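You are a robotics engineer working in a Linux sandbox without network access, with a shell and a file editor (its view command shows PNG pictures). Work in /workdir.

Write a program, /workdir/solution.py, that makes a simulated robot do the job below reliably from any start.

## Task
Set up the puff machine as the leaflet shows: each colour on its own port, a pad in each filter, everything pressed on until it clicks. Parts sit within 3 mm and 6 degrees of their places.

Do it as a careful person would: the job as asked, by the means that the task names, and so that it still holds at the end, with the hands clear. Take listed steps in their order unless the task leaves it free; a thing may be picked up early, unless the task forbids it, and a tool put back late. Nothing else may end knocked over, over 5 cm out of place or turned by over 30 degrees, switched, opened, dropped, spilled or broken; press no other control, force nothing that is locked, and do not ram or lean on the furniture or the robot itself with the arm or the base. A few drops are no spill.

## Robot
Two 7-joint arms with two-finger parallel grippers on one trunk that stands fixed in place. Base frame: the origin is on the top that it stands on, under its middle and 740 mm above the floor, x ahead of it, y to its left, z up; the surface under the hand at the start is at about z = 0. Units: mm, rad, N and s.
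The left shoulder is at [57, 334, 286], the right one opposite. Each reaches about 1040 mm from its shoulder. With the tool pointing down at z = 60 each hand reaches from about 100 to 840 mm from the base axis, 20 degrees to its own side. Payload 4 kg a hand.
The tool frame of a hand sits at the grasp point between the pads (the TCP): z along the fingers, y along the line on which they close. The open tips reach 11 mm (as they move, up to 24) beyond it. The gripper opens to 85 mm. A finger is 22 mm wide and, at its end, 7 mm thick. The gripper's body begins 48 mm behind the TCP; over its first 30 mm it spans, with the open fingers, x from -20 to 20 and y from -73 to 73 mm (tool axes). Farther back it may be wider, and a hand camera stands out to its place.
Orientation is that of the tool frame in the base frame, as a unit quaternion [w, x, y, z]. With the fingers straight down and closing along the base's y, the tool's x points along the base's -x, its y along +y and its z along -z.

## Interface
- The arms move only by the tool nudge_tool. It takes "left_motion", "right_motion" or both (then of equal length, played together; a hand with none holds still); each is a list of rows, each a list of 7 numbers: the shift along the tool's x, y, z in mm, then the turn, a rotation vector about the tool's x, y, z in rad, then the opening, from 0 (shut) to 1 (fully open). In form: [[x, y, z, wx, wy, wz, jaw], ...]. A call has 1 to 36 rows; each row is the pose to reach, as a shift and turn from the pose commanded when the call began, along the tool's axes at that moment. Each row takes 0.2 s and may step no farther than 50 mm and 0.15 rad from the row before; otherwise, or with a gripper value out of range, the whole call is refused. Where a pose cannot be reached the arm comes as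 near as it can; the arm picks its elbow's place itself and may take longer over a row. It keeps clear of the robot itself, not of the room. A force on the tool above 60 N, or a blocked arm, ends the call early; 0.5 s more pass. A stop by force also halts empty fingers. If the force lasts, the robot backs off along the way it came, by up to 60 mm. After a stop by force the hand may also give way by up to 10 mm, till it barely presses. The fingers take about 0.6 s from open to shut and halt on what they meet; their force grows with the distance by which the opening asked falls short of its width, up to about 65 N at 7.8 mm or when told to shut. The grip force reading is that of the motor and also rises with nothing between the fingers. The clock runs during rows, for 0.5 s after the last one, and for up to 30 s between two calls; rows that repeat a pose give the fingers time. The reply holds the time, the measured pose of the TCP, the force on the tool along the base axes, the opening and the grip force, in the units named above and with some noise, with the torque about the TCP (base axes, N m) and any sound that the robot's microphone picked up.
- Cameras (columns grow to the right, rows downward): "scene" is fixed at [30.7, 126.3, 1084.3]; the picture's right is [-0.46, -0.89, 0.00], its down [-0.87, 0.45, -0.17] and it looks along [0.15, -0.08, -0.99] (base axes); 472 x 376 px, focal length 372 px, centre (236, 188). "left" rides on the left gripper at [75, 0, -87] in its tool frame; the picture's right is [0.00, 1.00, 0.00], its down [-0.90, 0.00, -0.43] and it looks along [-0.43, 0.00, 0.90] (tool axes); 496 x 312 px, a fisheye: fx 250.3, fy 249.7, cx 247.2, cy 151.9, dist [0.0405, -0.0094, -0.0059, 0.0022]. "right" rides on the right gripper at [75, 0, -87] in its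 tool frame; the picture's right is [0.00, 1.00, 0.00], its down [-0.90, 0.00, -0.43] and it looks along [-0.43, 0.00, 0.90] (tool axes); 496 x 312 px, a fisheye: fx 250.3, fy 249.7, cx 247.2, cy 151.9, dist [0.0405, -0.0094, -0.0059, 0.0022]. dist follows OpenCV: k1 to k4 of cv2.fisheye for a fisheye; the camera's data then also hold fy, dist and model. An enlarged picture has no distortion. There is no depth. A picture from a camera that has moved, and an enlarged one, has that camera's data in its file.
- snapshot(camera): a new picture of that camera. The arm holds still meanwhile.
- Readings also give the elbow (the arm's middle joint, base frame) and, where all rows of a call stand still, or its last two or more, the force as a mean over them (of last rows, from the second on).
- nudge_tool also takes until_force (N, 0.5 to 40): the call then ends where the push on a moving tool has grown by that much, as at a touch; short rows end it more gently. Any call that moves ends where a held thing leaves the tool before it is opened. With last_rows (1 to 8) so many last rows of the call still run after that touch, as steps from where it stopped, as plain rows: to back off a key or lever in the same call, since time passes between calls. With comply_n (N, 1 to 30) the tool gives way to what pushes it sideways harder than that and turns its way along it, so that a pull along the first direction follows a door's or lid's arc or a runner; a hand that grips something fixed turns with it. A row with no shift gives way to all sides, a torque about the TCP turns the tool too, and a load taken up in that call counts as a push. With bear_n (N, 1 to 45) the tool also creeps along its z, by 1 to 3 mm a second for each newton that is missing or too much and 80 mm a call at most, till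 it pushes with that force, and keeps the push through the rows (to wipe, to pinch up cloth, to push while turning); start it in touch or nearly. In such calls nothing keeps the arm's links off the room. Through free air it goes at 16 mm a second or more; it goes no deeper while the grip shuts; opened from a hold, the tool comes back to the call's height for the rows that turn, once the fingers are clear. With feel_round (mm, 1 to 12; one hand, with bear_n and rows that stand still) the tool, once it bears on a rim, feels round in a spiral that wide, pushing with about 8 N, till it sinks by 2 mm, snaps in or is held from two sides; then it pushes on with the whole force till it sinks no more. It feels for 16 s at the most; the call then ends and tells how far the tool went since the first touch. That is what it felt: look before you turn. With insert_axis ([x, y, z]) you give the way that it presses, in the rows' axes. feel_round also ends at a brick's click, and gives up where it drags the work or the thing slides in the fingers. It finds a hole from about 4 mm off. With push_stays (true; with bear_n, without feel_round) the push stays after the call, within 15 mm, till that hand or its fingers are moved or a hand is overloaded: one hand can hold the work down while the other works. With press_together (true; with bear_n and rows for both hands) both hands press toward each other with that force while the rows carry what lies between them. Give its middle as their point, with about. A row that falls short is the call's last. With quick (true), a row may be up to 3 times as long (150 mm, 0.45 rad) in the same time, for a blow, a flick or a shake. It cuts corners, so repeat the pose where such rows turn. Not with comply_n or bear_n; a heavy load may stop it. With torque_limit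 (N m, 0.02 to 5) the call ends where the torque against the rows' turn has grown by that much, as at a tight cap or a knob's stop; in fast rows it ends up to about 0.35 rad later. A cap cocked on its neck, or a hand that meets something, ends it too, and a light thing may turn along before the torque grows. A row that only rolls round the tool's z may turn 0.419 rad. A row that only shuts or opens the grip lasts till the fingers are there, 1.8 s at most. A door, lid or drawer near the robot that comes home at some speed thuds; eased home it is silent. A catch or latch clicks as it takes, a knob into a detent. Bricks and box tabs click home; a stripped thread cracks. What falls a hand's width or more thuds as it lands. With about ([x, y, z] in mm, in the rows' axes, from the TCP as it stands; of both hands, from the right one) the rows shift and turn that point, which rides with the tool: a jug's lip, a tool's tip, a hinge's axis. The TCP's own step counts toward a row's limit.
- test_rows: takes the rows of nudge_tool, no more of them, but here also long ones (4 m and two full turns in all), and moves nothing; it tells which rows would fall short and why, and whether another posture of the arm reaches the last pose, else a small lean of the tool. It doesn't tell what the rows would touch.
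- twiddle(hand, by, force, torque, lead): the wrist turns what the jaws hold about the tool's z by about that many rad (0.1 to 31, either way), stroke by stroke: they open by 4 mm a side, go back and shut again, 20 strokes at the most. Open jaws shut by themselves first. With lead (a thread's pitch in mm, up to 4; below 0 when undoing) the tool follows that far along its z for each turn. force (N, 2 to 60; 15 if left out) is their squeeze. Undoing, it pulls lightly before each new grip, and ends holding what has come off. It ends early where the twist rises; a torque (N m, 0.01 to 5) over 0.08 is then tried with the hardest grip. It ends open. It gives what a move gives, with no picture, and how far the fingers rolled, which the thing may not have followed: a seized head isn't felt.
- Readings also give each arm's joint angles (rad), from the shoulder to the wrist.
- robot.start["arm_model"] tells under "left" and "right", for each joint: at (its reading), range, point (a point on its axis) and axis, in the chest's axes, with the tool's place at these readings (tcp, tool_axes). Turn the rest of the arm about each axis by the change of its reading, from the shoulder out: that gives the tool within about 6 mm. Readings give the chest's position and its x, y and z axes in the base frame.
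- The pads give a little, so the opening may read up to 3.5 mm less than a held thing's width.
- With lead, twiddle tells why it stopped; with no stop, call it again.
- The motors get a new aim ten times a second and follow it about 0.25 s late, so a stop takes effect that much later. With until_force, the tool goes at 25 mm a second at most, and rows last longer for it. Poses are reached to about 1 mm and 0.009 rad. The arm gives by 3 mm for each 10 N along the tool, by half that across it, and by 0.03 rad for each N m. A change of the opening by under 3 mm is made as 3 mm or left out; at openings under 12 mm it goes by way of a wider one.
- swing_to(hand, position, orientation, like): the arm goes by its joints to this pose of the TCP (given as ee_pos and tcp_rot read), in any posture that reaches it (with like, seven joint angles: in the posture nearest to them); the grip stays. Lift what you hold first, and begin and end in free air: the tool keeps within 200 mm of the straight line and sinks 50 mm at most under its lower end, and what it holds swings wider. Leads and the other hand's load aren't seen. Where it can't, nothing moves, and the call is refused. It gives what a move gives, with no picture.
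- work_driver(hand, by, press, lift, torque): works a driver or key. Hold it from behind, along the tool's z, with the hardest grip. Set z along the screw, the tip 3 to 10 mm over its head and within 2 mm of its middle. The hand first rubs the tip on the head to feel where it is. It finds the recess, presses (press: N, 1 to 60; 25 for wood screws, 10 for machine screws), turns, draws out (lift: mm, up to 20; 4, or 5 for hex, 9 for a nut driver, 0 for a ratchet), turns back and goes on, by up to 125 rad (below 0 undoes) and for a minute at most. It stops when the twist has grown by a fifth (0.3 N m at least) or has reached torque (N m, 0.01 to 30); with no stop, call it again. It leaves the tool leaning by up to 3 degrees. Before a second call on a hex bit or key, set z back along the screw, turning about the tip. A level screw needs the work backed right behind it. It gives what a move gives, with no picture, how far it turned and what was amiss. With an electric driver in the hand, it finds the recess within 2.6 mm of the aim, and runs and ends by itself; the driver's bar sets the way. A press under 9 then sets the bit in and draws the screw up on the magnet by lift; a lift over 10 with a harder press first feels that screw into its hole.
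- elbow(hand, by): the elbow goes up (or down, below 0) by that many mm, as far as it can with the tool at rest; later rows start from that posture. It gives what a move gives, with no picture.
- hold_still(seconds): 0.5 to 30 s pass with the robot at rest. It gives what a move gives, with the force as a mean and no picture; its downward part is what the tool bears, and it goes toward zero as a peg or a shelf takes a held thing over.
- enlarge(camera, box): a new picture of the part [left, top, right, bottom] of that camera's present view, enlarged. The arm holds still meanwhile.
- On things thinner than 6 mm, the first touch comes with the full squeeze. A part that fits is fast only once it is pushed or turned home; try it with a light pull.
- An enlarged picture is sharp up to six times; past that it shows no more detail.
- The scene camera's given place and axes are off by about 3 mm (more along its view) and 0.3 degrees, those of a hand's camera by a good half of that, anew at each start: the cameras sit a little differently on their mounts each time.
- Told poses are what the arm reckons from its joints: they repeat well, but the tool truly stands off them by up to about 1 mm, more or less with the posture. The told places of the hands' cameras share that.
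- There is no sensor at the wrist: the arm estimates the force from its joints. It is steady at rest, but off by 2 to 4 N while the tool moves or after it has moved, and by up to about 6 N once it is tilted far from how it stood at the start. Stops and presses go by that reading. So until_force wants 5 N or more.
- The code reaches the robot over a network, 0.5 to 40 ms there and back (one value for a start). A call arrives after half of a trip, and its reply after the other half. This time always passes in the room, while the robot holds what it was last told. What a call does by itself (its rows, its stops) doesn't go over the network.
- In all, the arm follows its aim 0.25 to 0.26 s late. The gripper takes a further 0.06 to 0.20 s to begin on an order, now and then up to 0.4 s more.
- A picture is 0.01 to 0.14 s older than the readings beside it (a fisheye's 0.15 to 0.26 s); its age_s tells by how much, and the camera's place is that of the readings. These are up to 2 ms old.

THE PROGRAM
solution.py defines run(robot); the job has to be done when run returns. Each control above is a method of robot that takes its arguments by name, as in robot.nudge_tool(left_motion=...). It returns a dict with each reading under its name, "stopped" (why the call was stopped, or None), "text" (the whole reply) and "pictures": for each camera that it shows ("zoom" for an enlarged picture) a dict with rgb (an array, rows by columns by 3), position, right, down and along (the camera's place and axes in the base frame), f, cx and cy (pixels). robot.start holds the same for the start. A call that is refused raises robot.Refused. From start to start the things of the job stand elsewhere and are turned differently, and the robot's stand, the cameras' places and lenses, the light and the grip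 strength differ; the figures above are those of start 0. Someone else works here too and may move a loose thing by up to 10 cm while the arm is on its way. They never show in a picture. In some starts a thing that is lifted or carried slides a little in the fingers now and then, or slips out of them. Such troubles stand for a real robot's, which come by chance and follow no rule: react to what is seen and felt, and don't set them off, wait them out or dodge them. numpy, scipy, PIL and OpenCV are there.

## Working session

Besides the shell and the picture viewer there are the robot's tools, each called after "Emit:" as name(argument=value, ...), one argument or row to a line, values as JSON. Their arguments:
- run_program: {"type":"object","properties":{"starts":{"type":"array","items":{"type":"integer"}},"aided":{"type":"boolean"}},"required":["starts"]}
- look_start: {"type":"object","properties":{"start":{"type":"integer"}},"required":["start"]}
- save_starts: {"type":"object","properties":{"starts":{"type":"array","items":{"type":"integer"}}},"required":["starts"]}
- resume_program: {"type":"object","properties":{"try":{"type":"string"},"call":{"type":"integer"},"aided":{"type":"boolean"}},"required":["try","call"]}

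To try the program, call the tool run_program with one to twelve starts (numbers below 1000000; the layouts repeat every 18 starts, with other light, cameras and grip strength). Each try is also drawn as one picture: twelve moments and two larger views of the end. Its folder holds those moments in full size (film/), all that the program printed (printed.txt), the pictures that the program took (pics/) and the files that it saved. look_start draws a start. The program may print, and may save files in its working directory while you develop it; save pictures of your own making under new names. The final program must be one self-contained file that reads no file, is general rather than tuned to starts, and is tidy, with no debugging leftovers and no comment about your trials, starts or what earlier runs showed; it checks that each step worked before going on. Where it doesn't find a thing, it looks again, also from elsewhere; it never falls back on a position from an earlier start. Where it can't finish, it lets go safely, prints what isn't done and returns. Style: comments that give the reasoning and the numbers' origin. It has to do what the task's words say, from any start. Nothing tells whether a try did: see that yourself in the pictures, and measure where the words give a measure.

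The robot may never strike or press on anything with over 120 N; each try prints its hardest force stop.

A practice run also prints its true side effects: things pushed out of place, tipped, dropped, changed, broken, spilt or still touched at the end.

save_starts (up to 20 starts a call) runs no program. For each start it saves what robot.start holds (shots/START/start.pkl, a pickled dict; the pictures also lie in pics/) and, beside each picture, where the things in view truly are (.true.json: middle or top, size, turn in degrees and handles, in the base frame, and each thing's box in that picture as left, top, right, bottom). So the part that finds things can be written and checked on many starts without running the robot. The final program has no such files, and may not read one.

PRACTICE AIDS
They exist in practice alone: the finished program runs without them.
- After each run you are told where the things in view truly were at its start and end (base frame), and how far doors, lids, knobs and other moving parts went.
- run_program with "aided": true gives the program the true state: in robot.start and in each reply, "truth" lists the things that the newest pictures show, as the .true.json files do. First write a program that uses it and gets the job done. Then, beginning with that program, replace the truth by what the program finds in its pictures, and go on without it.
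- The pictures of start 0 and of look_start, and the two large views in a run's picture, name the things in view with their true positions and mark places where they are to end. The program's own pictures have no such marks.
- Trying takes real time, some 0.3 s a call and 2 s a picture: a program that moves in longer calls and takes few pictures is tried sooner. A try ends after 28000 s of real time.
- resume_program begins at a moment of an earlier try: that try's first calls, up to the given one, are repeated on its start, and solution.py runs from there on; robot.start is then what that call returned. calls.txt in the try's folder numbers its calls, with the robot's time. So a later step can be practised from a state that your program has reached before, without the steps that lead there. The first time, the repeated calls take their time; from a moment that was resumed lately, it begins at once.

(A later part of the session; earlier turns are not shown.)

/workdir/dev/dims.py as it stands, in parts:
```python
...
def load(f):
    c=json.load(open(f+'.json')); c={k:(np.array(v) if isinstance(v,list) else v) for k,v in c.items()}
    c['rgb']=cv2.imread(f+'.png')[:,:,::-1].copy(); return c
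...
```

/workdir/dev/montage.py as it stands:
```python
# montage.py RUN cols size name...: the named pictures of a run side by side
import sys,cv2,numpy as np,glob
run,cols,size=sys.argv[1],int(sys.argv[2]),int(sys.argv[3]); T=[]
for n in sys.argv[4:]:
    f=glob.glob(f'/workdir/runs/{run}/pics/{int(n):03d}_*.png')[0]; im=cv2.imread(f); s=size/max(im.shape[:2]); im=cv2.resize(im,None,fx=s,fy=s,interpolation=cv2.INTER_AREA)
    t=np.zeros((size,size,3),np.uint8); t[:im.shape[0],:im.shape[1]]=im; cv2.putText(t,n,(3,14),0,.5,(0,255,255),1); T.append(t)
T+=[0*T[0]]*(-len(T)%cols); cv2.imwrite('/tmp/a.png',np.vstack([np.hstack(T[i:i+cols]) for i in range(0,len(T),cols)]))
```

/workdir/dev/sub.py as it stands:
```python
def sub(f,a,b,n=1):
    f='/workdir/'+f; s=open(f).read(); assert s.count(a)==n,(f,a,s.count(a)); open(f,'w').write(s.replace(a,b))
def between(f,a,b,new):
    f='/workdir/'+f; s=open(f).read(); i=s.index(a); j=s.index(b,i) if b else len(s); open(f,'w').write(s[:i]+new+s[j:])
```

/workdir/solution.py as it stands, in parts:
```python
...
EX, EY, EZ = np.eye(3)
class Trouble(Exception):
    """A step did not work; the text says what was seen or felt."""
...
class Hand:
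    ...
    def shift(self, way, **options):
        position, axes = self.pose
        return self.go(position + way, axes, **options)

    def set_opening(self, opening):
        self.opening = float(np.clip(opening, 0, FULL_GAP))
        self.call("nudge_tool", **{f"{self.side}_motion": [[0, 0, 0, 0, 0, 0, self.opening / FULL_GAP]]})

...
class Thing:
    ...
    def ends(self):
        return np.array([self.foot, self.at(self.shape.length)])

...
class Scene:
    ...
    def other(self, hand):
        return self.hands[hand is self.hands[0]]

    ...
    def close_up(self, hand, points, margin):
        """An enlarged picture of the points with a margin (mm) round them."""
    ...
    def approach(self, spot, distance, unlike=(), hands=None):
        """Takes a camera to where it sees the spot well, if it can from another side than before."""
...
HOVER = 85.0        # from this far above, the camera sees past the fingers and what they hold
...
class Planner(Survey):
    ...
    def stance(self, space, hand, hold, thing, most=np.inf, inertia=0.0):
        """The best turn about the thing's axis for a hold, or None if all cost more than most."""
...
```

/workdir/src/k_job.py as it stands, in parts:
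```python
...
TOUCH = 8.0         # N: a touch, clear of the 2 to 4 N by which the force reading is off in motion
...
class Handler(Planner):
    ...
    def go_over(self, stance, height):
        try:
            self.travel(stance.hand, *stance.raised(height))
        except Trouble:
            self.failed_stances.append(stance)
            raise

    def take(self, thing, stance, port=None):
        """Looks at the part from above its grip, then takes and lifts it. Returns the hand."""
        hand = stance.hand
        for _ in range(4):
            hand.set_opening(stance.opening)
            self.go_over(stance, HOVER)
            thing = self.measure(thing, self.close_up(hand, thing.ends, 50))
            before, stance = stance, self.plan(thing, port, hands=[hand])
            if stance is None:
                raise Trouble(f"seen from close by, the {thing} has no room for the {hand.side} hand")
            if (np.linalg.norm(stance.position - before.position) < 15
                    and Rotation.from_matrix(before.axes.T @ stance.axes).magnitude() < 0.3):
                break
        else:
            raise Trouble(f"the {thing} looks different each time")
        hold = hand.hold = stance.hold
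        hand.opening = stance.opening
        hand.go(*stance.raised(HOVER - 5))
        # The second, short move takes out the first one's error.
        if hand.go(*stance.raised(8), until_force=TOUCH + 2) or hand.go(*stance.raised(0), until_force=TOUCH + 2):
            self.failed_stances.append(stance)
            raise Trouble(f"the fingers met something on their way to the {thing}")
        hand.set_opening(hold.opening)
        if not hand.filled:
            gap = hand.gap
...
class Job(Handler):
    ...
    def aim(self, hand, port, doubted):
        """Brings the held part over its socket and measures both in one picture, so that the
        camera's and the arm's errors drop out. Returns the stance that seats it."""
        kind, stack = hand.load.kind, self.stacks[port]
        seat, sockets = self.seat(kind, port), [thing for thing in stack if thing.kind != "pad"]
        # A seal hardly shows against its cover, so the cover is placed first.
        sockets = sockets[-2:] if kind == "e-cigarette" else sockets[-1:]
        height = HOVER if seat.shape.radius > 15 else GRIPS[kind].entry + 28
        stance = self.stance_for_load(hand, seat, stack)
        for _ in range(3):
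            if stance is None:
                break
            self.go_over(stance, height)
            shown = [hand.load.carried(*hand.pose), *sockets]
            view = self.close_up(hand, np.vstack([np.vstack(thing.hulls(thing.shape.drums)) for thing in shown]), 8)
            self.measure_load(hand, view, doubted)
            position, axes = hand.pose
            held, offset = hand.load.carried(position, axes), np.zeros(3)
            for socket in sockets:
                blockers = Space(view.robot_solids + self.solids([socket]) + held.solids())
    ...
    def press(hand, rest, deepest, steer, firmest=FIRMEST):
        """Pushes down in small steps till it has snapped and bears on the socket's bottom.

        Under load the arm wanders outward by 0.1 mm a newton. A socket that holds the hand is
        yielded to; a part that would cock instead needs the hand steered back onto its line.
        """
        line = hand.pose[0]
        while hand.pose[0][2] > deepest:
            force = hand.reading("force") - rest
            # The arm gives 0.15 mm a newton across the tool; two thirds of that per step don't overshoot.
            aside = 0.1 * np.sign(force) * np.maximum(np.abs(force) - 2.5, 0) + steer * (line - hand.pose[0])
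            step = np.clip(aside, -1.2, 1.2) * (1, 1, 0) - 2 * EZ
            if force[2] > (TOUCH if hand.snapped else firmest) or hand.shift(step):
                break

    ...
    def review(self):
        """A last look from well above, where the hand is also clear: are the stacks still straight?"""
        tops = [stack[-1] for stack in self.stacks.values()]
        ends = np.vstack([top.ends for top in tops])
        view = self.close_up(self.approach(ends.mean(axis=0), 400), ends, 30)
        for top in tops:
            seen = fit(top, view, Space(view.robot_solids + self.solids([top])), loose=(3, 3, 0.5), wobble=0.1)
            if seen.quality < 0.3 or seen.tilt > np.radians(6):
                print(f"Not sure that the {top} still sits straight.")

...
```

View /tmp/a.png

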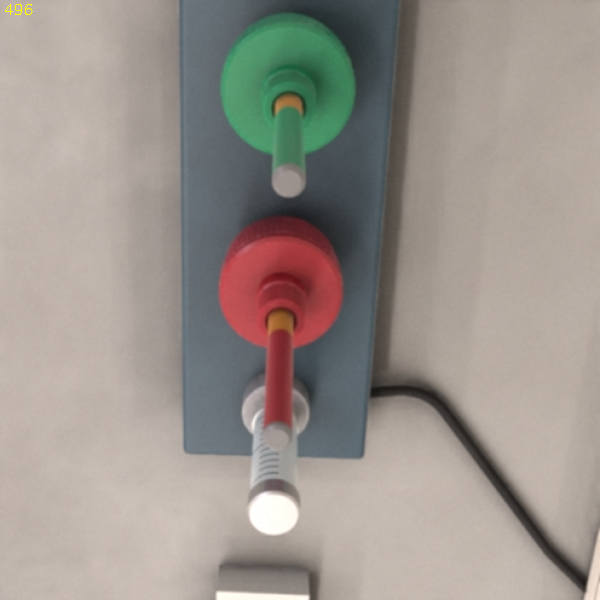

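```bash
cd /workdir; python - <<'E'
import pickle,glob,numpy as np
n=0
for d in sorted(glob.glob('runs/02[2358]_*')):
    try: L=pickle.load(open(d+'/log.pkl','rb'))
    except Exception as e: continue
    for k,r in enumerate(L):
        if 'snap' in r.get('text','') and 'args' in r:
            side='left' if 'left_motion' in r['args'] else 'right'
            if not 8<r[side+'_finger_gap']<11: continue
            z0=r[side+'_ee_pos'][2]; out=[]
            for q in L[k-2:k+8]:
                if 'clock' not in q or q['control']!='nudge_tool': continue
                T=[t for t in q.get('truth',[]) if 'e-cig' in t['name'] and np.hypot(*(np.array(t['centre'])[:2]-q[side+'_ee_pos'][:2]))<40]
                out.append(f"{q[side+'_ee_pos'][2]-z0:.1f}/{q[side+'_force'][2]:.0f}/{T[0]['centre'][2]-151 if T else 99:.0f}"+('*' if q is r else '')+('o' if q[side+'_finger_gap']>12 else ''))
                if q[side+'_finger_gap']>12 and q[side+'_ee_pos'][2]-z0>20: break
            print(d[5:],*out)
E
```

```text
022_start10 38.6/0/39 19.6/2/20 0.0/6/0* 0.0/10/0 0.0/7/0 0.0/7/0 0.0/2/0 -0.4/1/0o 84.8/-2/0o
022_start10 4.2/8/5 3.1/11/5 0.0/9/1* -1.0/11/0 -1.0/7/0 -1.0/6/0 -1.0/4/0 -1.1/-0/0o 84.7/-1/0o
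022_start11 4.1/9/5 3.4/12/4 0.0/9/1* 0.0/6/1 0.0/6/1 0.0/4/1 -0.1/0/1o 83.4/-2/1o
022_start11 4.3/8/5 2.1/6/3 0.0/6/0* -0.1/2/0 -0.1/2/0 -0.1/1/0o 85.4/0/0o
022_start12 3.8/6/5 1.3/6/3 0.0/6/1* -1.0/9/0 -1.0/5/0 -1.0/5/0 -1.0/3/0 -2.1/-0/0o 83.8/-2/0o
022_start12 3.2/6/4 3.1/13/4 0.0/9/1* 0.0/3/1 0.0/3/1 -0.9/1/1o 84.4/-2/1o
022_start14 2.8/7/5 2.5/11/4 0.0/8/2* -1.4/11/0 -1.4/5/0 -1.4/5/0 -1.4/3/0 -1.6/-0/0o 83.5/-1/0o
022_start14 37.6/3/40 17.6/1/20 0.0/-3/2* 0.5/1/2 0.5/6/2 -0.7/7/1 -1.5/11/0 -1.4/6/0 -1.6/5/0 -3.5/2/0o
022_start15 38.5/-0/40 17.6/-1/19 0.0/5/1* -1.4/8/0 -1.4/2/0 -1.4/1/0 -1.5/-0/0o 83.8/1/0o
022_start15 3.7/9/5 3.1/11/4 0.0/10/1* -0.9/13/0 -0.9/5/0 -0.9/5/0 -2.0/2/0o 83.8/-1/0o
022_start16 3.8/7/5 3.8/10/5 0.0/7/1* 0.0/10/1 0.0/7/1 0.0/7/1 0.0/4/1 -1.1/2/1o 84.3/0/1o
022_start16 3.9/3/4 1.8/4/2 0.0/4/0* 0.0/6/0 0.0/2/0 0.0/2/0 0.0/1/0 -1.4/-2/0o 84.5/-3/0o
022_start17 3.9/7/4 1.9/7/2 0.0/7/0* 0.0/11/0 0.0/5/0 0.0/4/0 0.0/3/0 -1.9/-0/0o 82.7/-2/0o
022_start17 3.8/16/4 1.5/13/2 0.0/14/0* 0.0/7/1 0.0/8/0 0.0/3/1o 83.5/1/1o
022_start7 0.9/-1/2 0.9/4/2 0.0/6/1* -0.6/7/1 -0.6/3/1 -0.6/4/1 -0.6/4/1 -1.8/0/1o 83.2/-1/1o
022_start7 1.2/0/3 1.2/5/3 0.0/7/1* -1.0/10/0 -1.0/5/0 -1.0/5/0 -1.0/3/0 -2.3/2/0o 83.7/0/0o
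022_start9 2.4/6/3 1.7/8/2 0.0/10/0* 0.0/6/0 0.0/5/0 0.0/4/0 -1.1/1/0o 84.7/-1/0o
022_start9 3.4/7/5 3.1/10/4 0.0/10/1* 0.0/2/1 0.0/3/1 -0.9/-1/1o 84.0/-0/1o
023_start12 4.3/7/5 3.6/8/4 0.0/6/0* 0.0/9/0 -0.1/5/0 0.0/4/0 -0.1/-1/0o 83.0/-1/0o
023_start12 3.7/8/5 2.8/12/4 0.0/10/1* -0.1/4/1 -0.1/4/1 -1.1/1/1o 84.8/-2/1o
023_start16 3.9/6/4 3.5/8/4 0.0/7/0* -0.2/11/0 -0.2/7/0 -0.2/7/0 -0.2/5/0 -2.7/2/0o 82.6/0/0o
023_start16 2.4/8/3 1.4/8/2 0.0/9/0* 0.0/6/0 0.0/6/0 0.0/5/0 -1.0/3/0o 83.9/-1/0o
023_start7 38.6/1/40 17.9/1/19 0.0/7/2* -1.5/9/0 -1.5/13/0 -1.5/7/0 -1.4/7/0 -1.4/3/0 -1.5/2/0o 84.0/-0/0o
023_start7 3.9/7/4 1.4/7/2 0.0/8/0* 0.0/12/0 0.0/4/0 0.0/4/0 0.0/-0/0o 83.8/-1/0o
023_start9 2.8/5/4 2.0/6/3 0.0/6/1* -0.4/10/0 -0.3/4/0 -0.4/3/0 -0.4/1/0 -1.8/0/0o 83.7/1/0o
023_start9 3.2/8/4 3.1/13/4 0.0/10/1* 0.0/6/1 0.0/6/1 -0.1/1/1o 83.7/3/1o
025_start12 1.0/-1/2 0.9/4/2 0.0/6/1* -1.2/8/0 -1.2/4/0 -1.2/4/0 -1.3/2/0 -2.4/-1/0o 82.9/-1/0o
025_start12 3.3/6/5 3.0/9/4 0.0/8/1* -1.0/10/0 -1.0/6/0 -1.0/6/0 -0.9/3/0 -2.0/-0/0o 83.3/-1/0o
025_start16 0.4/-5/2 0.4/0/2 0.0/4/2* -1.3/3/1 -1.4/7/1 -1.6/10/1 -1.6/6/1 -1.8/5/1 -1.8/3/1 -1.8/-3/1o
025_start7 2.2/5/3 2.0/7/3 0.0/8/1* 0.0/5/1 0.0/3/1 -1.2/1/1o 84.0/-0/1o
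025_start7 4.3/12/5 3.6/14/4 0.0/10/0* -0.2/16/0 0.0/7/0 0.0/7/0 0.0/5/0 -0.1/2/0o 85.5/3/0o
025_start908 38.1/-0/39 18.6/1/20 0.0/5/1* -0.4/8/1 -0.7/13/1 -0.5/4/1 -0.6/4/1 -1.7/1/1o 83.4/-1/1o
025_start908 4.2/7/4 1.5/6/2 0.0/5/0* -0.1/9/0 -0.1/5/0 0.0/5/0 0.0/3/0 0.0/-1/0o 85.0/0/0o
028_start6018 3.8/8/5 1.6/7/2 0.0/9/1* -0.1/5/1 -0.1/5/1 -0.1/3/1 -2.5/-0/1o 82.7/-2/1o
028_start6018 38.4/-0/41 17.7/1/20 0.0/5/2* -1.4/8/1 -1.5/14/1 -1.5/3/1 -1.5/4/1 -2.6/0/1o 82.6/2/1o
028_start6026 2.0/5/3 1.4/8/2 0.0/8/0* 0.0/3/0 0.0/3/0 -1.5/0/0o 83.7/-1/0o
028_start6026 20.0/2/20 1.6/8/2 0.0/9/0* 0.0/13/0 0.0/7/0 0.0/7/0 0.0/5/0 -0.8/1/0o 84.7/2/0o
```

```bash
cd /workdir; python - <<'E'
exec(open('/workdir/dev/sub.py').read())
f='src/k_job.py'
sub(f,"""        for _ in range(4):
            hand.set_opening(stance.opening)
""","""        for _ in range(3):
            hand.set_opening(stance.opening)
""")
sub(f,"""        else:
            raise Trouble(f"the {thing} looks different each time")
""","""        else:       # its tilt reads a little differently from each side; any of these grips will do
            self.go_over(stance, HOVER)
""")
sub(f,"""            if force[2] > (TOUCH if hand.snapped else firmest) or hand.shift(step):
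""","""            # The click comes up to 2 mm short of the bottom, and the rest of the way still drags.
            if force[2] > (1.5 * TOUCH if hand.snapped else firmest) or hand.shift(step):
""")
sub(f,"""        view = self.close_up(self.approach(ends.mean(axis=0), 400), ends, 30)
""","""        # From the machine's side, so that the stacks don't hide each other.
        along_row = ends.mean(axis=0) + 300 * EZ + np.outer((-140, 140), self.fixtures[0].axes[:, 0])
        view = self.close_up(self.approach(ends.mean(axis=0), 400, along_row), ends, 30)
""")
E
python dev/build.py; python -c "import ast;ast.parse(open('solution.py').read())"; awk 'length>120' solution.py; sed -n '/    def take(/,/hold = hand.hold/p;/    def review(/,/def finish/p' solution.py; grep -n "unlike" solution.py | head -20
```

```text
    def take(self, thing, stance, port=None):
        """Looks at the part from above its grip, then takes and lifts it. Returns the hand."""
        hand = stance.hand
        for _ in range(3):
            hand.set_opening(stance.opening)
            self.go_over(stance, HOVER)
            thing = self.measure(thing, self.close_up(hand, thing.ends, 50))
            before, stance = stance, self.plan(thing, port, hands=[hand])
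            if stance is None:
                raise Trouble(f"seen from close by, the {thing} has no room for the {hand.side} hand")
            if (np.linalg.norm(stance.position - before.position) < 15
                    and Rotation.from_matrix(before.axes.T @ stance.axes).magnitude() < 0.3):
                break
        else:       # its tilt reads a little differently from each side; any of these grips will do
            self.go_over(stance, HOVER)
        hold = hand.hold = stance.hold
    def review(self):
        """A last look from well above, where the hand is also clear: are the stacks still straight?"""
        tops = [stack[-1] for stack in self.stacks.values()]
        ends = np.vstack([top.ends for top in tops])
        # From the machine's side, so that the stacks don't hide each other.
        along_row = ends.mean(axis=0) + 300 * EZ + np.outer((-140, 140), self.fixtures[0].axes[:, 0])
        view = self.close_up(self.approach(ends.mean(axis=0), 400, along_row), ends, 30)
        for top in tops:
            seen = fit(top, view, Space(view.robot_solids + self.solids([top])), loose=(3, 3, 0.5), wobble=0.1)
            if seen.quality < 0.3 or seen.tilt > np.radians(6):
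                print(f"Not sure that the {top} still sits straight.")

    def finish(self):
1405:    def approach(self, spot, distance, unlike=(), hands=None):
1418:                    cost += sum(6 * max(1 - angle(eye - spot, before - spot) / 0.7, 0) for before in unlike)
1645:    def look_at_block(self, block, unlike=()):
1650:        hand = self.approach(block.origin + 50 * EZ, 330, [*ends, *unlike])
1676:                        unlike_pad = abs(np.log(area / 950)) if colour == "white" else -np.log(area) / 8
1677:                        options.append((3 * len(eyes) - votes + unlike_pad + self.outdoors(point) / 100, point, eyes))
```

```bash
cd /workdir; cp solution.py /tmp/final_c.py; python -c "print([n%18 for n in (7021,7022,7023,7025,7026,7028,7029,7033,7036,7037,7039,7042)])"
```

```text
[1, 2, 3, 5, 6, 8, 9, 13, 16, 17, 1, 4]
```

Emit:
run_program(
  starts=[7021,7022,7023,7025,7026,7028,7029,7033,7036,7037,7039,7042],
)

```text
start 7021: the program ran to its end; ended at 1071 s after 562 calls; force stops 0; side effects: none; picture: runs/029_start7021/film.png
truly, at the start (base frame, mm): filter pad middle [367.0, 121.0, 7.0], turned 73.0 degrees; filter pad middle [381.0, -150.0, 7.0], turned -52.0 degrees; green filter cup middle [262.0, 101.0, 15.0], turned 151.0 degrees; green filter cover middle [155.0, -447.0, 15.0], turned 128.0 degrees; green seal middle [248.0, -354.0, 10.0], turned 156.0 degrees; green e-cigarette middle [300.0, 270.0, 56.0], turned -90.0 degrees; red filter cup middle [367.0, -194.0, 15.0], turned 25.0 degrees; red filter cover middle [158.0, -12.0, 15.0], turned 11.0 degrees; red seal middle [361.0, 112.0, 23.0], turned 179.0 degrees; red e-cigarette middle [289.0, -392.0, 56.0], turned -92.0 degrees; flow tube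 middle [287.0, -437.0, 58.0], turned -92.0 degrees; puff machine leaflet middle [584.0, -68.0, 133.0], turned -82.0 degrees; parts block middle [290.0, -347.0, 12.0], turned -92.0 degrees; parts block middle [300.0, 225.0, 12.0], turned -90.0 degrees
truly, at the end (base frame, mm): filter pad middle [265.0, 29.0, 75.0], turned 107.0 degrees; filter pad middle [264.0, -58.0, 75.0], turned -75.0 degrees; green filter cup middle [265.0, 28.0, 59.0], turned 86.0 degrees; green filter cover middle [265.0, 28.0, 83.0], turned 131.0 degrees; green seal middle [265.0, 28.0, 101.0], turned 36.0 degrees; green e-cigarette middle [265.0, 28.0, 151.0], turned -86.0 degrees; red filter cup middle [265.0, -58.0, 59.0], turned -9.0 degrees; red filter cover middle [265.0, -58.0, 83.0], turned 43.0 degrees; red seal middle [264.0, -58.0, 101.0], turned 130.0 degrees; red e-cigarette middle [264.0, -58.0, 152.0], turned -98.0 degrees; flow tube middle [265.0, -134.0, 90.0], turned -107.0 degrees; puff machine leaflet middle [584.0, -68.0, 133.0], turned -82.0 degrees
Trying again: seen from close by, the red seal has no room for the left hand.
Trying again: no hand has room to take the pad.
Trying again: no hand has room to take the pad.
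Trying again: the right hand was stopped on its way: stopped in row 27 (right hand): the held thing left the tool; the commanded pose is now the measured one.

start 7022: the program ran to its end; ended at 828 s after 543 calls; force stops 0; side effects: none; picture: runs/029_start7022/film.png
truly, at the start (base frame, mm): filter pad middle [810.0, 112.0, 7.0], turned 59.0 degrees; filter pad middle [196.0, 82.0, 7.0], turned 126.0 degrees; green filter cup middle [722.0, -94.0, 15.0], turned 15.0 degrees; green filter cover middle [532.0, 208.0, 15.0], turned -65.0 degrees; green seal middle [596.0, -22.0, 9.0], turned 82.0 degrees; green e-cigarette middle [910.0, 7.0, 56.0], turned 174.0 degrees; red filter cup middle [646.0, 109.0, 15.0], turned 165.0 degrees; red filter cover middle [916.0, -159.0, 15.0], turned 156.0 degrees; red seal middle [706.0, 56.0, 9.0], turned 43.0 degrees; red e-cigarette middle [209.0, -109.0, 56.0], turned -155.0 degrees; flow tube middle [168.0, -128.0, 58.0], turned -155.0 degrees; puff machine leaflet middle [602.0, -278.0, 133.0], turned 169.0 degrees; parts block middle [249.0, -90.0, 12.0], turned -155.0 degrees
truly, at the end (base frame, mm): filter pad middle [628.0, 34.0, 75.0], turned 20.0 degrees; filter pad middle [542.0, 35.0, 75.0], turned 126.0 degrees; green filter cup middle [628.0, 35.0, 59.0], turned 52.0 degrees; green filter cover middle [628.0, 34.0, 83.0], turned -37.0 degrees; green seal middle [628.0, 34.0, 101.0], turned 94.0 degrees; green e-cigarette middle [628.0, 34.0, 152.0], turned -171.0 degrees; red filter cup middle [542.0, 35.0, 59.0], turned 177.0 degrees; red filter cover middle [542.0, 35.0, 83.0], turned 132.0 degrees; red seal middle [542.0, 35.0, 101.0], turned 160.0 degrees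; red e-cigarette middle [542.0, 35.0, 151.0], turned -152.0 degrees; flow tube middle [466.0, 35.0, 90.0], turned -113.0 degrees
Trying again: the fingers shut to 35.7 mm on the pad.
Trying again: the pad is no longer where it was.

start 7023: the program ran to its end; ended at 707 s after 453 calls; force stops 0; side effects: none; picture: runs/029_start7023/film.png
truly, at the start (base frame, mm): filter pad middle [508.0, 16.0, 7.0], turned 128.0 degrees; filter pad middle [211.0, -300.0, 7.0], turned 155.0 degrees; green filter cup middle [516.0, 65.0, 15.0], turned 172.0 degrees; green filter cover middle [465.0, -137.0, 15.0], turned -27.0 degrees; green seal middle [420.0, -368.0, 10.0], turned 90.0 degrees; green e-cigarette middle [274.0, 344.0, 56.0], turned -69.0 degrees; red filter cup middle [474.0, -30.0, 15.0], turned -39.0 degrees; red filter cover middle [219.0, -57.0, 15.0], turned -161.0 degrees; red seal middle [283.0, 428.0, 9.0], turned 29.0 degrees; red e-cigarette middle [342.0, -364.0, 56.0], turned -96.0 degrees; flow tube middle [337.0, -409.0, 58.0], turned -96.0 degrees; parts block middle [348.0, -320.0, 12.0], turned -96.0 degrees; puff machine leaflet middle [659.0, -39.0, 133.0], turned -90.0 degrees; parts block middle [290.0, 302.0, 12.0], turned -69.0 degrees
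truly, at the end (base frame, mm): filter pad middle [316.0, -8.0, 76.0], turned 114.0 degrees; filter pad middle [314.0, 78.0, 75.0], turned 160.0 degrees; green filter cup middle [315.0, 78.0, 59.0], turned -169.0 degrees; green filter cover middle [315.0, 78.0, 83.0], turned -72.0 degrees; green seal middle [315.0, 78.0, 101.0], turned -159.0 degrees; green e-cigarette middle [315.0, 78.0, 151.0], turned -64.0 degrees; red filter cup middle [315.0, -8.0, 59.0], turned 2.0 degrees; red filter cover middle [316.0, -8.0, 83.0], turned -130.0 degrees; red seal middle [317.0, -8.0, 102.0], turned 49.0 degrees; red e-cigarette middle [316.0, -8.0, 152.0], turned -105.0 degrees; flow tube middle [315.0, -84.0, 90.0], turned -80.0 degrees

start 7025: the program ran to its end; ended at 701 s after 449 calls; force stops 0; side effects: none; picture: runs/029_start7025/film.png
truly, at the start (base frame, mm): filter pad middle [112.0, 200.0, 7.0], turned 67.0 degrees; filter pad middle [184.0, -181.0, 7.0], turned 121.0 degrees; green filter cup middle [435.0, -23.0, 15.0], turned 33.0 degrees; green filter cover middle [437.0, 99.0, 15.0], turned 138.0 degrees; green seal middle [324.0, -67.0, 9.0], turned -49.0 degrees; green e-cigarette middle [331.0, 403.0, 56.0], turned -98.0 degrees; red filter cup middle [232.0, -46.0, 15.0], turned -169.0 degrees; red filter cover middle [440.0, 310.0, 15.0], turned -153.0 degrees; red seal middle [171.0, 192.0, 9.0], turned 0.0 degrees; red e-cigarette middle [292.0, -265.0, 56.0], turned -82.0 degrees; flow tube middle [298.0, -310.0, 58.0], turned -82.0 degrees; puff machine leaflet middle [611.0, 167.0, 133.0], turned -83.0 degrees; parts block middle [285.0, -221.0, 12.0], turned -82.0 degrees; parts block middle [325.0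, 359.0, 12.0], turned -98.0 degrees
truly, at the end (base frame, mm): filter pad middle [315.0, 177.0, 75.0], turned 30.0 degrees; filter pad middle [315.0, 92.0, 75.0], turned 121.0 degrees; green filter cup middle [315.0, 178.0, 59.0], turned 33.0 degrees; green filter cover middle [315.0, 178.0, 83.0], turned 168.0 degrees; green seal middle [315.0, 178.0, 101.0], turned -94.0 degrees; green e-cigarette middle [314.0, 178.0, 151.0], turned -95.0 degrees; red filter cup middle [315.0, 92.0, 59.0], turned -155.0 degrees; red filter cover middle [315.0, 92.0, 83.0], turned -162.0 degrees; red seal middle [315.0, 92.0, 101.0], turned -22.0 degrees; red e-cigarette middle [315.0, 92.0, 152.0], turned -98.0 degrees; flow tube middle [315.0, 16.0, 90.0], turned -36.0 degrees

start 7026: the program ran to its end; ended at 668 s after 433 calls; force stops 0; side effects: none; picture: runs/029_start7026/film.png
truly, at the start (base frame, mm): filter pad middle [175.0, 218.0, 7.0], turned -147.0 degrees; filter pad middle [188.0, -18.0, 7.0], turned 52.0 degrees; green filter cup middle [208.0, 211.0, 15.0], turned -49.0 degrees; green filter cover middle [425.0, 57.0, 15.0], turned -158.0 degrees; green seal middle [345.0, -348.0, 10.0], turned 121.0 degrees; green e-cigarette middle [363.0, 434.0, 56.0], turned -85.0 degrees; red filter cup middle [211.0, 92.0, 15.0], turned 97.0 degrees; red filter cover middle [195.0, 498.0, 15.0], turned 60.0 degrees; red seal middle [446.0, 231.0, 9.0], turned 168.0 degrees; red e-cigarette middle [453.0, -186.0, 56.0], turned -52.0 degrees; flow tube middle [481.0, -222.0, 58.0], turned -52.0 degrees; parts block middle [425.0, -151.0, 12.0], turned -52.0 degrees; puff machine leaflet middle [576.0, 177.0, 133.0], turned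 -89.0 degrees; parts block middle [367.0, 389.0, 12.0], turned -85.0 degrees
truly, at the end (base frame, mm): filter pad middle [315.0, 91.0, 75.0], turned -176.0 degrees; green filter cup middle [315.0, 178.0, 59.0], turned -51.0 degrees; green filter cover middle [315.0, 178.0, 83.0], turned -158.0 degrees; green seal middle [315.0, 178.0, 101.0], turned -143.0 degrees; green e-cigarette middle [315.0, 178.0, 152.0], turned -168.0 degrees; red filter cup middle [315.0, 92.0, 59.0], turned 77.0 degrees; red filter cover middle [315.0, 92.0, 83.0], turned 94.0 degrees; red seal middle [315.0, 92.0, 101.0], turned 67.0 degrees; red e-cigarette middle [315.0, 92.0, 151.0], turned -47.0 degrees; flow tube middle [315.0, 16.0, 90.0], turned 27.0 degrees

start 7028: the program ran to its end; ended at 885 s after 522 calls; force stops 0; side effects: none; picture: runs/029_start7028/film.png
truly, at the start (base frame, mm): filter pad middle [126.0, 160.0, 7.0], turned 164.0 degrees; filter pad middle [355.0, -408.0, 7.0], turned -151.0 degrees; green filter cup middle [246.0, 319.0, 15.0], turned 51.0 degrees; green filter cover middle [96.0, -450.0, 15.0], turned 120.0 degrees; green seal middle [217.0, -297.0, 9.0], turned 18.0 degrees; green e-cigarette middle [347.0, 244.0, 56.0], turned -92.0 degrees; red filter cup middle [357.0, -512.0, 15.0], turned -1.0 degrees; red filter cover middle [160.0, -10.0, 15.0], turned -139.0 degrees; red seal middle [420.0, -16.0, 9.0], turned 7.0 degrees; red e-cigarette middle [243.0, -350.0, 56.0], turned -103.0 degrees; flow tube middle [233.0, -394.0, 58.0], turned -103.0 degrees; puff machine leaflet middle [584.0, -12.0, 133.0], turned -99.0 degrees; parts block middle [253.0, -306.0, 12.0], turned -103.0 degrees; parts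 block middle [346.0, 199.0, 12.0], turned -92.0 degrees
truly, at the end (base frame, mm): green filter cup middle [315.0, 28.0, 59.0], turned 65.0 degrees; green filter cover middle [315.0, 28.0, 83.0], turned 138.0 degrees; green seal middle [315.0, 28.0, 101.0], turned 156.0 degrees; green e-cigarette middle [315.0, 28.0, 151.0], turned -95.0 degrees; red filter cup middle [315.0, -58.0, 59.0], turned 73.0 degrees; red filter cover middle [315.0, -58.0, 83.0], turned -136.0 degrees; red seal middle [315.0, -58.0, 101.0], turned -70.0 degrees; red e-cigarette middle [315.0, -58.0, 151.0], turned -109.0 degrees; flow tube middle [315.0, -134.0, 90.0], turned -111.0 degrees; parts block middle [256.0, -282.0, 12.0], turned -102.0 degrees
Trying again: lifting the green seal was stopped: stopped in row 3 (left hand): the held thing left the tool; the commanded pose is now the measured one.
Trying again: the fingers met something on their way to the green seal.
Trying again: the left hand was stopped on its way: stopped in row 22 (left hand): the held thing left the tool; the commanded pose is now the measured one.
Trying again: the red e-cigarette is no longer where it was.

start 7029: the program ran to its end; ended at 806 s after 493 calls; force stops 0; side effects: none; picture: runs/029_start7029/film.png
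truly, at the start (base frame, mm): filter pad middle [172.0, 318.0, 7.0], turned -110.0 degrees; filter pad middle [478.0, -293.0, 7.0], turned 164.0 degrees; green filter cup middle [267.0, 276.0, 15.0], turned -164.0 degrees; green filter cover middle [167.0, -163.0, 15.0], turned 8.0 degrees; green seal middle [193.0, -314.0, 10.0], turned -12.0 degrees; green e-cigarette middle [382.0, 299.0, 56.0], turned -92.0 degrees; red filter cup middle [158.0, 58.0, 15.0], turned -159.0 degrees; red filter cover middle [266.0, 184.0, 15.0], turned -2.0 degrees; red seal middle [183.0, 213.0, 9.0], turned -27.0 degrees; red e-cigarette middle [302.0, -342.0, 56.0], turned -97.0 degrees; flow tube middle [297.0, -387.0, 58.0], turned -97.0 degrees; puff machine leaflet middle [552.0, 72.0, 133.0], turned -98.0 degrees; parts block middle [381.0, 254.0, 12.0], turned -92.0 degrees; parts block middle [308.0, -298.0, 12.0], turned -97.0 degrees
truly, at the end (base frame, mm): filter pad middle [315.0, 78.0, 75.0], turned -116.0 degrees; filter pad middle [315.0, -9.0, 75.0], turned 164.0 degrees; green filter cup middle [315.0, 78.0, 59.0], turned -168.0 degrees; green filter cover middle [315.0, 78.0, 83.0], turned 73.0 degrees; green seal middle [315.0, 78.0, 101.0], turned -165.0 degrees; green e-cigarette middle [315.0, 78.0, 151.0], turned -157.0 degrees; red filter cup middle [315.0, -8.0, 59.0], turned -155.0 degrees; red filter cover middle [315.0, -8.0, 83.0], turned -48.0 degrees; red seal middle [315.0, -8.0, 101.0], turned -81.0 degrees; red e-cigarette middle [315.0, -8.0, 151.0], turned -101.0 degrees; flow tube middle [315.0, -84.0, 90.0], turned -108.0 degrees
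Trying again: the fingers shut to 13.6 mm on the red seal.

start 7033: the program ran to its end; ended at 1168 s after 667 calls; force stops 0; side effects: none; picture: runs/029_start7033/film.png
truly, at the start (base frame, mm): filter pad middle [137.0, 173.0, 7.0], turned 162.0 degrees; filter pad middle [489.0, -414.0, 7.0], turned -108.0 degrees; green filter cup middle [410.0, -204.0, 15.0], turned -131.0 degrees; green filter cover middle [139.0, -409.0, 15.0], turned -141.0 degrees; green seal middle [196.0, -616.0, 10.0], turned 28.0 degrees; green e-cigarette middle [403.0, 89.0, 56.0], turned -119.0 degrees; red filter cup middle [207.0, -248.0, 15.0], turned 1.0 degrees; red filter cover middle [148.0, -133.0, 15.0], turned 98.0 degrees; red seal middle [137.0, 135.0, 9.0], turned -109.0 degrees; red e-cigarette middle [343.0, -531.0, 56.0], turned -94.0 degrees; flow tube middle [339.0, -576.0, 58.0], turned -94.0 degrees; puff machine leaflet middle [599.0, -137.0, 133.0], turned -84.0 degrees; parts block middle [382.0, 49.0, 12.0], turned -119.0 degrees; parts block middle [346.0, -486.0, 12.0], turned -94.0 degrees
truly, at the end (base frame, mm): 
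Trying again: the fingers shut to 0.0 mm on the green cup.
Trying again: the green cup is no longer where it was.
Trying again: the green cup does not sit at its place.
Trying again: the pad does not sit at its place.
Trying again: the pad does not go into its socket.
Trying again: the pad does not sit at its place.
Trying again: the pad does not sit at its place.
Trying again: the pad does not sit at its place.
Trying again: the pad does not go into its socket.
Trying again: lifting the pad was stopped: stopped in row 3 (left hand): the held thing left the tool; the commanded pose is now the measured one.
Trying again: the pad does not sit at its place.
Not done: the pad over the green port.
Not done: the cover over the green port.
Not done: the seal over the green port.
Not done: the e-cigarette over the green port.

start 7036: the program ran to its end; ended at 813 s after 553 calls; force stops 0; side effects: none; picture: runs/029_start7036/film.png
truly, at the start (base frame, mm): filter pad middle [787.0, 249.0, 7.0], turned -45.0 degrees; filter pad middle [268.0, -30.0, 7.0], turned -47.0 degrees; green filter cup middle [571.0, 167.0, 15.0], turned 174.0 degrees; green filter cover middle [388.0, 149.0, 15.0], turned 9.0 degrees; green seal middle [422.0, 67.0, 9.0], turned 18.0 degrees; green e-cigarette middle [872.0, 13.0, 56.0], turned -176.0 degrees; red filter cup middle [490.0, -44.0, 15.0], turned 119.0 degrees; red filter cover middle [636.0, -39.0, 15.0], turned 28.0 degrees; red seal middle [895.0, 126.0, 9.0], turned 49.0 degrees; red e-cigarette middle [282.0, -144.0, 56.0], turned -171.0 degrees; flow tube middle [237.0, -151.0, 58.0], turned -171.0 degrees; parts block middle [326.0, -137.0, 12.0], turned -171.0 degrees; puff machine leaflet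 middle [686.0, -269.0, 133.0], turned 179.0 degrees
truly, at the end (base frame, mm): filter pad middle [628.0, 36.0, 75.0], turned -48.0 degrees; filter pad middle [543.0, 36.0, 75.0], turned -46.0 degrees; green filter cup middle [628.0, 35.0, 59.0], turned -172.0 degrees; green filter cover middle [628.0, 35.0, 83.0], turned 9.0 degrees; green seal middle [628.0, 35.0, 101.0], turned -159.0 degrees; green e-cigarette middle [628.0, 35.0, 151.0], turned -166.0 degrees; red filter cup middle [542.0, 35.0, 59.0], turned 140.0 degrees; red filter cover middle [542.0, 35.0, 83.0], turned -7.0 degrees; red seal middle [543.0, 35.0, 101.0], turned -25.0 degrees; red e-cigarette middle [543.0, 35.0, 151.0], turned -106.0 degrees; flow tube middle [466.0, 35.0, 90.0], turned -168.0 degrees; parts block middle [326.0, -137.0, 12.0], turned -171.0 degrees
Trying again: the red seal does not sit at its place.

start 7037: the program ran to its end; ended at 712 s after 471 calls; force stops 0; side effects: none; picture: runs/029_start7037/film.png
truly, at the start (base frame, mm): filter pad middle [232.0, 257.0, 7.0], turned -17.0 degrees; filter pad middle [442.0, -249.0, 7.0], turned 47.0 degrees; green filter cup middle [413.0, 296.0, 16.0], turned 99.0 degrees; green filter cover middle [419.0, -97.0, 15.0], turned 81.0 degrees; green seal middle [404.0, -65.0, 9.0], turned 114.0 degrees; green e-cigarette middle [413.0, 380.0, 56.0], turned -119.0 degrees; red filter cup middle [195.0, -159.0, 15.0], turned -99.0 degrees; red filter cover middle [202.0, 117.0, 15.0], turned 49.0 degrees; red seal middle [422.0, 117.0, 10.0], turned -159.0 degrees; red e-cigarette middle [337.0, -209.0, 56.0], turned -88.0 degrees; flow tube middle [339.0, -254.0, 58.0], turned -88.0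 degrees; puff machine leaflet middle [608.0, 184.0, 133.0], turned -82.0 degrees; parts block middle [391.0, 341.0, 12.0], turned -119.0 degrees; parts block middle [335.0, -164.0, 12.0], turned -88.0 degrees
truly, at the end (base frame, mm): filter pad middle [316.0, 177.0, 75.0], turned -13.0 degrees; filter pad middle [315.0, 92.0, 75.0], turned 52.0 degrees; green filter cup middle [315.0, 178.0, 59.0], turned 15.0 degrees; green filter cover middle [315.0, 178.0, 83.0], turned 81.0 degrees; green seal middle [315.0, 178.0, 101.0], turned 45.0 degrees; green e-cigarette middle [315.0, 178.0, 151.0], turned -165.0 degrees; red filter cup middle [315.0, 92.0, 59.0], turned -38.0 degrees; red filter cover middle [315.0, 92.0, 83.0], turned 24.0 degrees; red seal middle [315.0, 92.0, 101.0], turned -134.0 degrees; red e-cigarette middle [315.0, 92.0, 151.0], turned -87.0 degrees; flow tube middle [315.0, 16.0, 90.0], turned -16.0 degrees
Trying again: the fingers shut to 36.4 mm on the pad.
Trying again: the pad is no longer where it was.

start 7039: the program ran to its end; ended at 822 s after 496 calls; force stops 0; side effects: none; picture: runs/029_start7039/film.png
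truly, at the start (base frame, mm): filter pad middle [367.0, 121.0, 7.0], turned 73.0 degrees; filter pad middle [381.0, -150.0, 7.0], turned -52.0 degrees; green filter cup middle [262.0, 101.0, 15.0], turned 151.0 degrees; green filter cover middle [154.0, -447.0, 15.0], turned 128.0 degrees; green seal middle [248.0, -354.0, 10.0], turned 156.0 degrees; green e-cigarette middle [300.0, 270.0, 56.0], turned -90.0 degrees; red filter cup middle [367.0, -194.0, 15.0], turned 25.0 degrees; red filter cover middle [158.0, -12.0, 15.0], turned 11.0 degrees; red seal middle [361.0, 112.0, 23.0], turned 179.0 degrees; red e-cigarette middle [289.0, -392.0, 56.0], turned -92.0 degrees; flow tube middle [287.0, -437.0, 58.0], turned -92.0 degrees; puff machine leaflet middle [584.0, -68.0, 133.0], turned -82.0 degrees; parts block middle [290.0, -347.0, 12.0], turned -92.0 degrees; parts block middle [300.0, 225.0, 12.0], turned -90.0 degrees
truly, at the end (base frame, mm): green filter cup middle [265.0, 28.0, 59.0], turned 90.0 degrees; green filter cover middle [265.0, 28.0, 83.0], turned 131.0 degrees; green seal middle [265.0, 28.0, 101.0], turned 36.0 degrees; green e-cigarette middle [265.0, 28.0, 151.0], turned -88.0 degrees; red filter cup middle [265.0, -58.0, 59.0], turned -16.0 degrees; red filter cover middle [265.0, -58.0, 83.0], turned -8.0 degrees; red seal middle [265.0, -58.0, 101.0], turned 29.0 degrees; red e-cigarette middle [265.0, -58.0, 151.0], turned -100.0 degrees; flow tube middle [265.0, -134.0, 90.0], turned -106.0 degrees; puff machine leaflet middle [584.0, -68.0, 133.0], turned -82.0 degrees
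Trying again: the red seal is no longer where it was.

start 7042: the program ran to its end; ended at 1026 s after 579 calls; force stops 0; side effects: none; picture: runs/029_start7042/film.png
truly, at the start (base frame, mm): filter pad middle [139.0, 274.0, 7.0], turned 132.0 degrees; filter pad middle [260.0, -237.0, 7.0], turned -122.0 degrees; green filter cup middle [354.0, 247.0, 16.0], turned -166.0 degrees; green filter cover middle [169.0, 188.0, 15.0], turned -83.0 degrees; green seal middle [346.0, -362.0, 10.0], turned 12.0 degrees; green e-cigarette middle [330.0, 412.0, 56.0], turned -76.0 degrees; red filter cup middle [267.0, -324.0, 15.0], turned 41.0 degrees; red filter cover middle [459.0, 129.0, 15.0], turned -40.0 degrees; red seal middle [195.0, 375.0, 9.0], turned -68.0 degrees; red e-cigarette middle [482.0, -102.0, 56.0], turned -69.0 degrees; flow tube middle [497.0, -145.0, 58.0], turned -69.0 degrees; puff machine leaflet middle [653.0, 85.0, 133.0], turned -87.0 degrees; parts block middle [341.0, 368.0, 12.0], turned -76.0 degrees; parts block middle [466.0, -60.0, 12.0], turned -69.0 degrees
truly, at the end (base frame, mm): green filter cup middle [315.0, 178.0, 59.0], turned 168.0 degrees; green filter cover middle [315.0, 178.0, 83.0], turned -87.0 degrees; green seal middle [315.0, 178.0, 101.0], turned -179.0 degrees; green e-cigarette middle [315.0, 178.0, 151.0], turned -73.0 degrees; red filter cup middle [315.0, 92.0, 59.0], turned 26.0 degrees; red filter cover middle [315.0, 92.0, 83.0], turned -5.0 degrees; red e-cigarette middle [481.0, -102.0, 56.0], turned -69.0 degrees; flow tube middle [315.0, 17.0, 90.0], turned -117.0 degrees
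Trying again: there is nowhere to put the red seal down.
Trying again: there is nowhere to put the red seal down.
Trying again: the red seal is not to be seen.
Trying again: the red seal is not to be seen.
Trying again: the red seal is not to be seen.
Not done: the seal over the red port.
Not done: the e-cigarette over the red port.
```

```bash
cd /workdir; ls runs/029_start7033/pics | grep png | cut -d. -f1 | sed -n 30,110p | tr '\n' ' '; echo; ls runs/029_start7042/pics | grep png | cut -d. -f1 | sed -n 30,110p | tr '\n' ' '
```

```text
121_zoom 126_zoom 130_zoom 135_zoom 138_zoom 146_zoom 156_zoom 175_zoom 179_zoom 193_zoom 198_zoom 223_zoom 233_zoom 266_zoom 271_zoom 275_zoom 285_zoom 331_zoom 337_zoom 346_zoom 354_zoom 359_zoom 368_zoom 378_zoom 382_zoom 389_zoom 398_zoom 407_zoom 415_zoom 431_zoom 435_zoom 445_zoom 454_zoom 458_zoom 463_zoom 472_zoom 482_zoom 486_zoom 490_zoom 499_zoom 508_zoom 513_zoom 517_zoom 526_zoom 535_zoom 543_zoom 559_zoom 563_zoom 574_left 577_zoom 582_zoom 591_zoom 600_zoom 604_zoom 614_zoom 628_zoom 632_zoom 641_zoom 665_zoom 669_zoom 678_zoom 690_zoom 694_zoom 704_zoom 718_zoom 722_zoom 
127_zoom 131_zoom 134_zoom 139_zoom 143_zoom 146_zoom 151_zoom 155_zoom 165_zoom 184_zoom 191_zoom 201_zoom 217_zoom 221_zoom 231_zoom 239_zoom 244_zoom 254_zoom 262_zoom 267_zoom 276_zoom 290_zoom 294_zoom 303_zoom 316_zoom 322_zoom 336_left 339_zoom 342_zoom 345_left 348_left 353_left 359_right 363_zoom 367_zoom 370_left 373_left 378_left 384_right 388_left 392_left 395_zoom 399_zoom 402_zoom 405_left 409_left 412_zoom 415_zoom 422_right 425_right 429_left 432_zoom 435_zoom 439_left 442_zoom 445_zoom 449_right 453_left 458_left 461_zoom 464_zoom 467_zoom 470_left 473_left 476_zoom 480_zoom 485_right 488_right 492_left 495_zoom 499_zoom 502_left 505_zoom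 508_zoom 512_right 516_left 521_left 524_zoom 527_zoom 530_zoom 535_zoom 
```

View /workdir/runs/029_start7033/film.png

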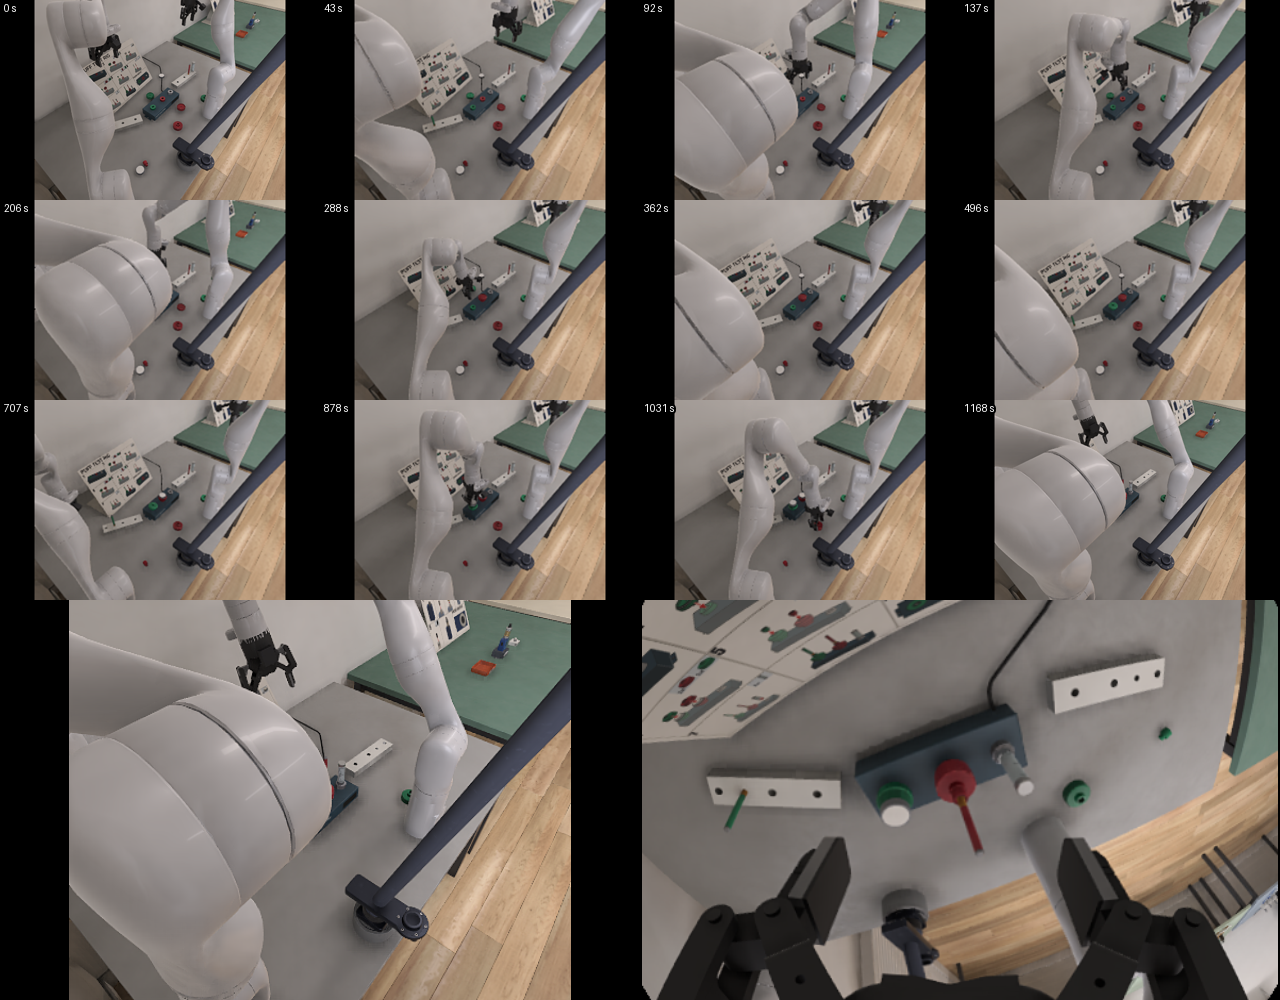

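```bash
cd /workdir; python dev/montage.py 029_start7033 5 260 175 179 193 198 223 233 266 271 275 285 331 337 368 378 389 398 407 415 431 435
```

```text
(no output)
```

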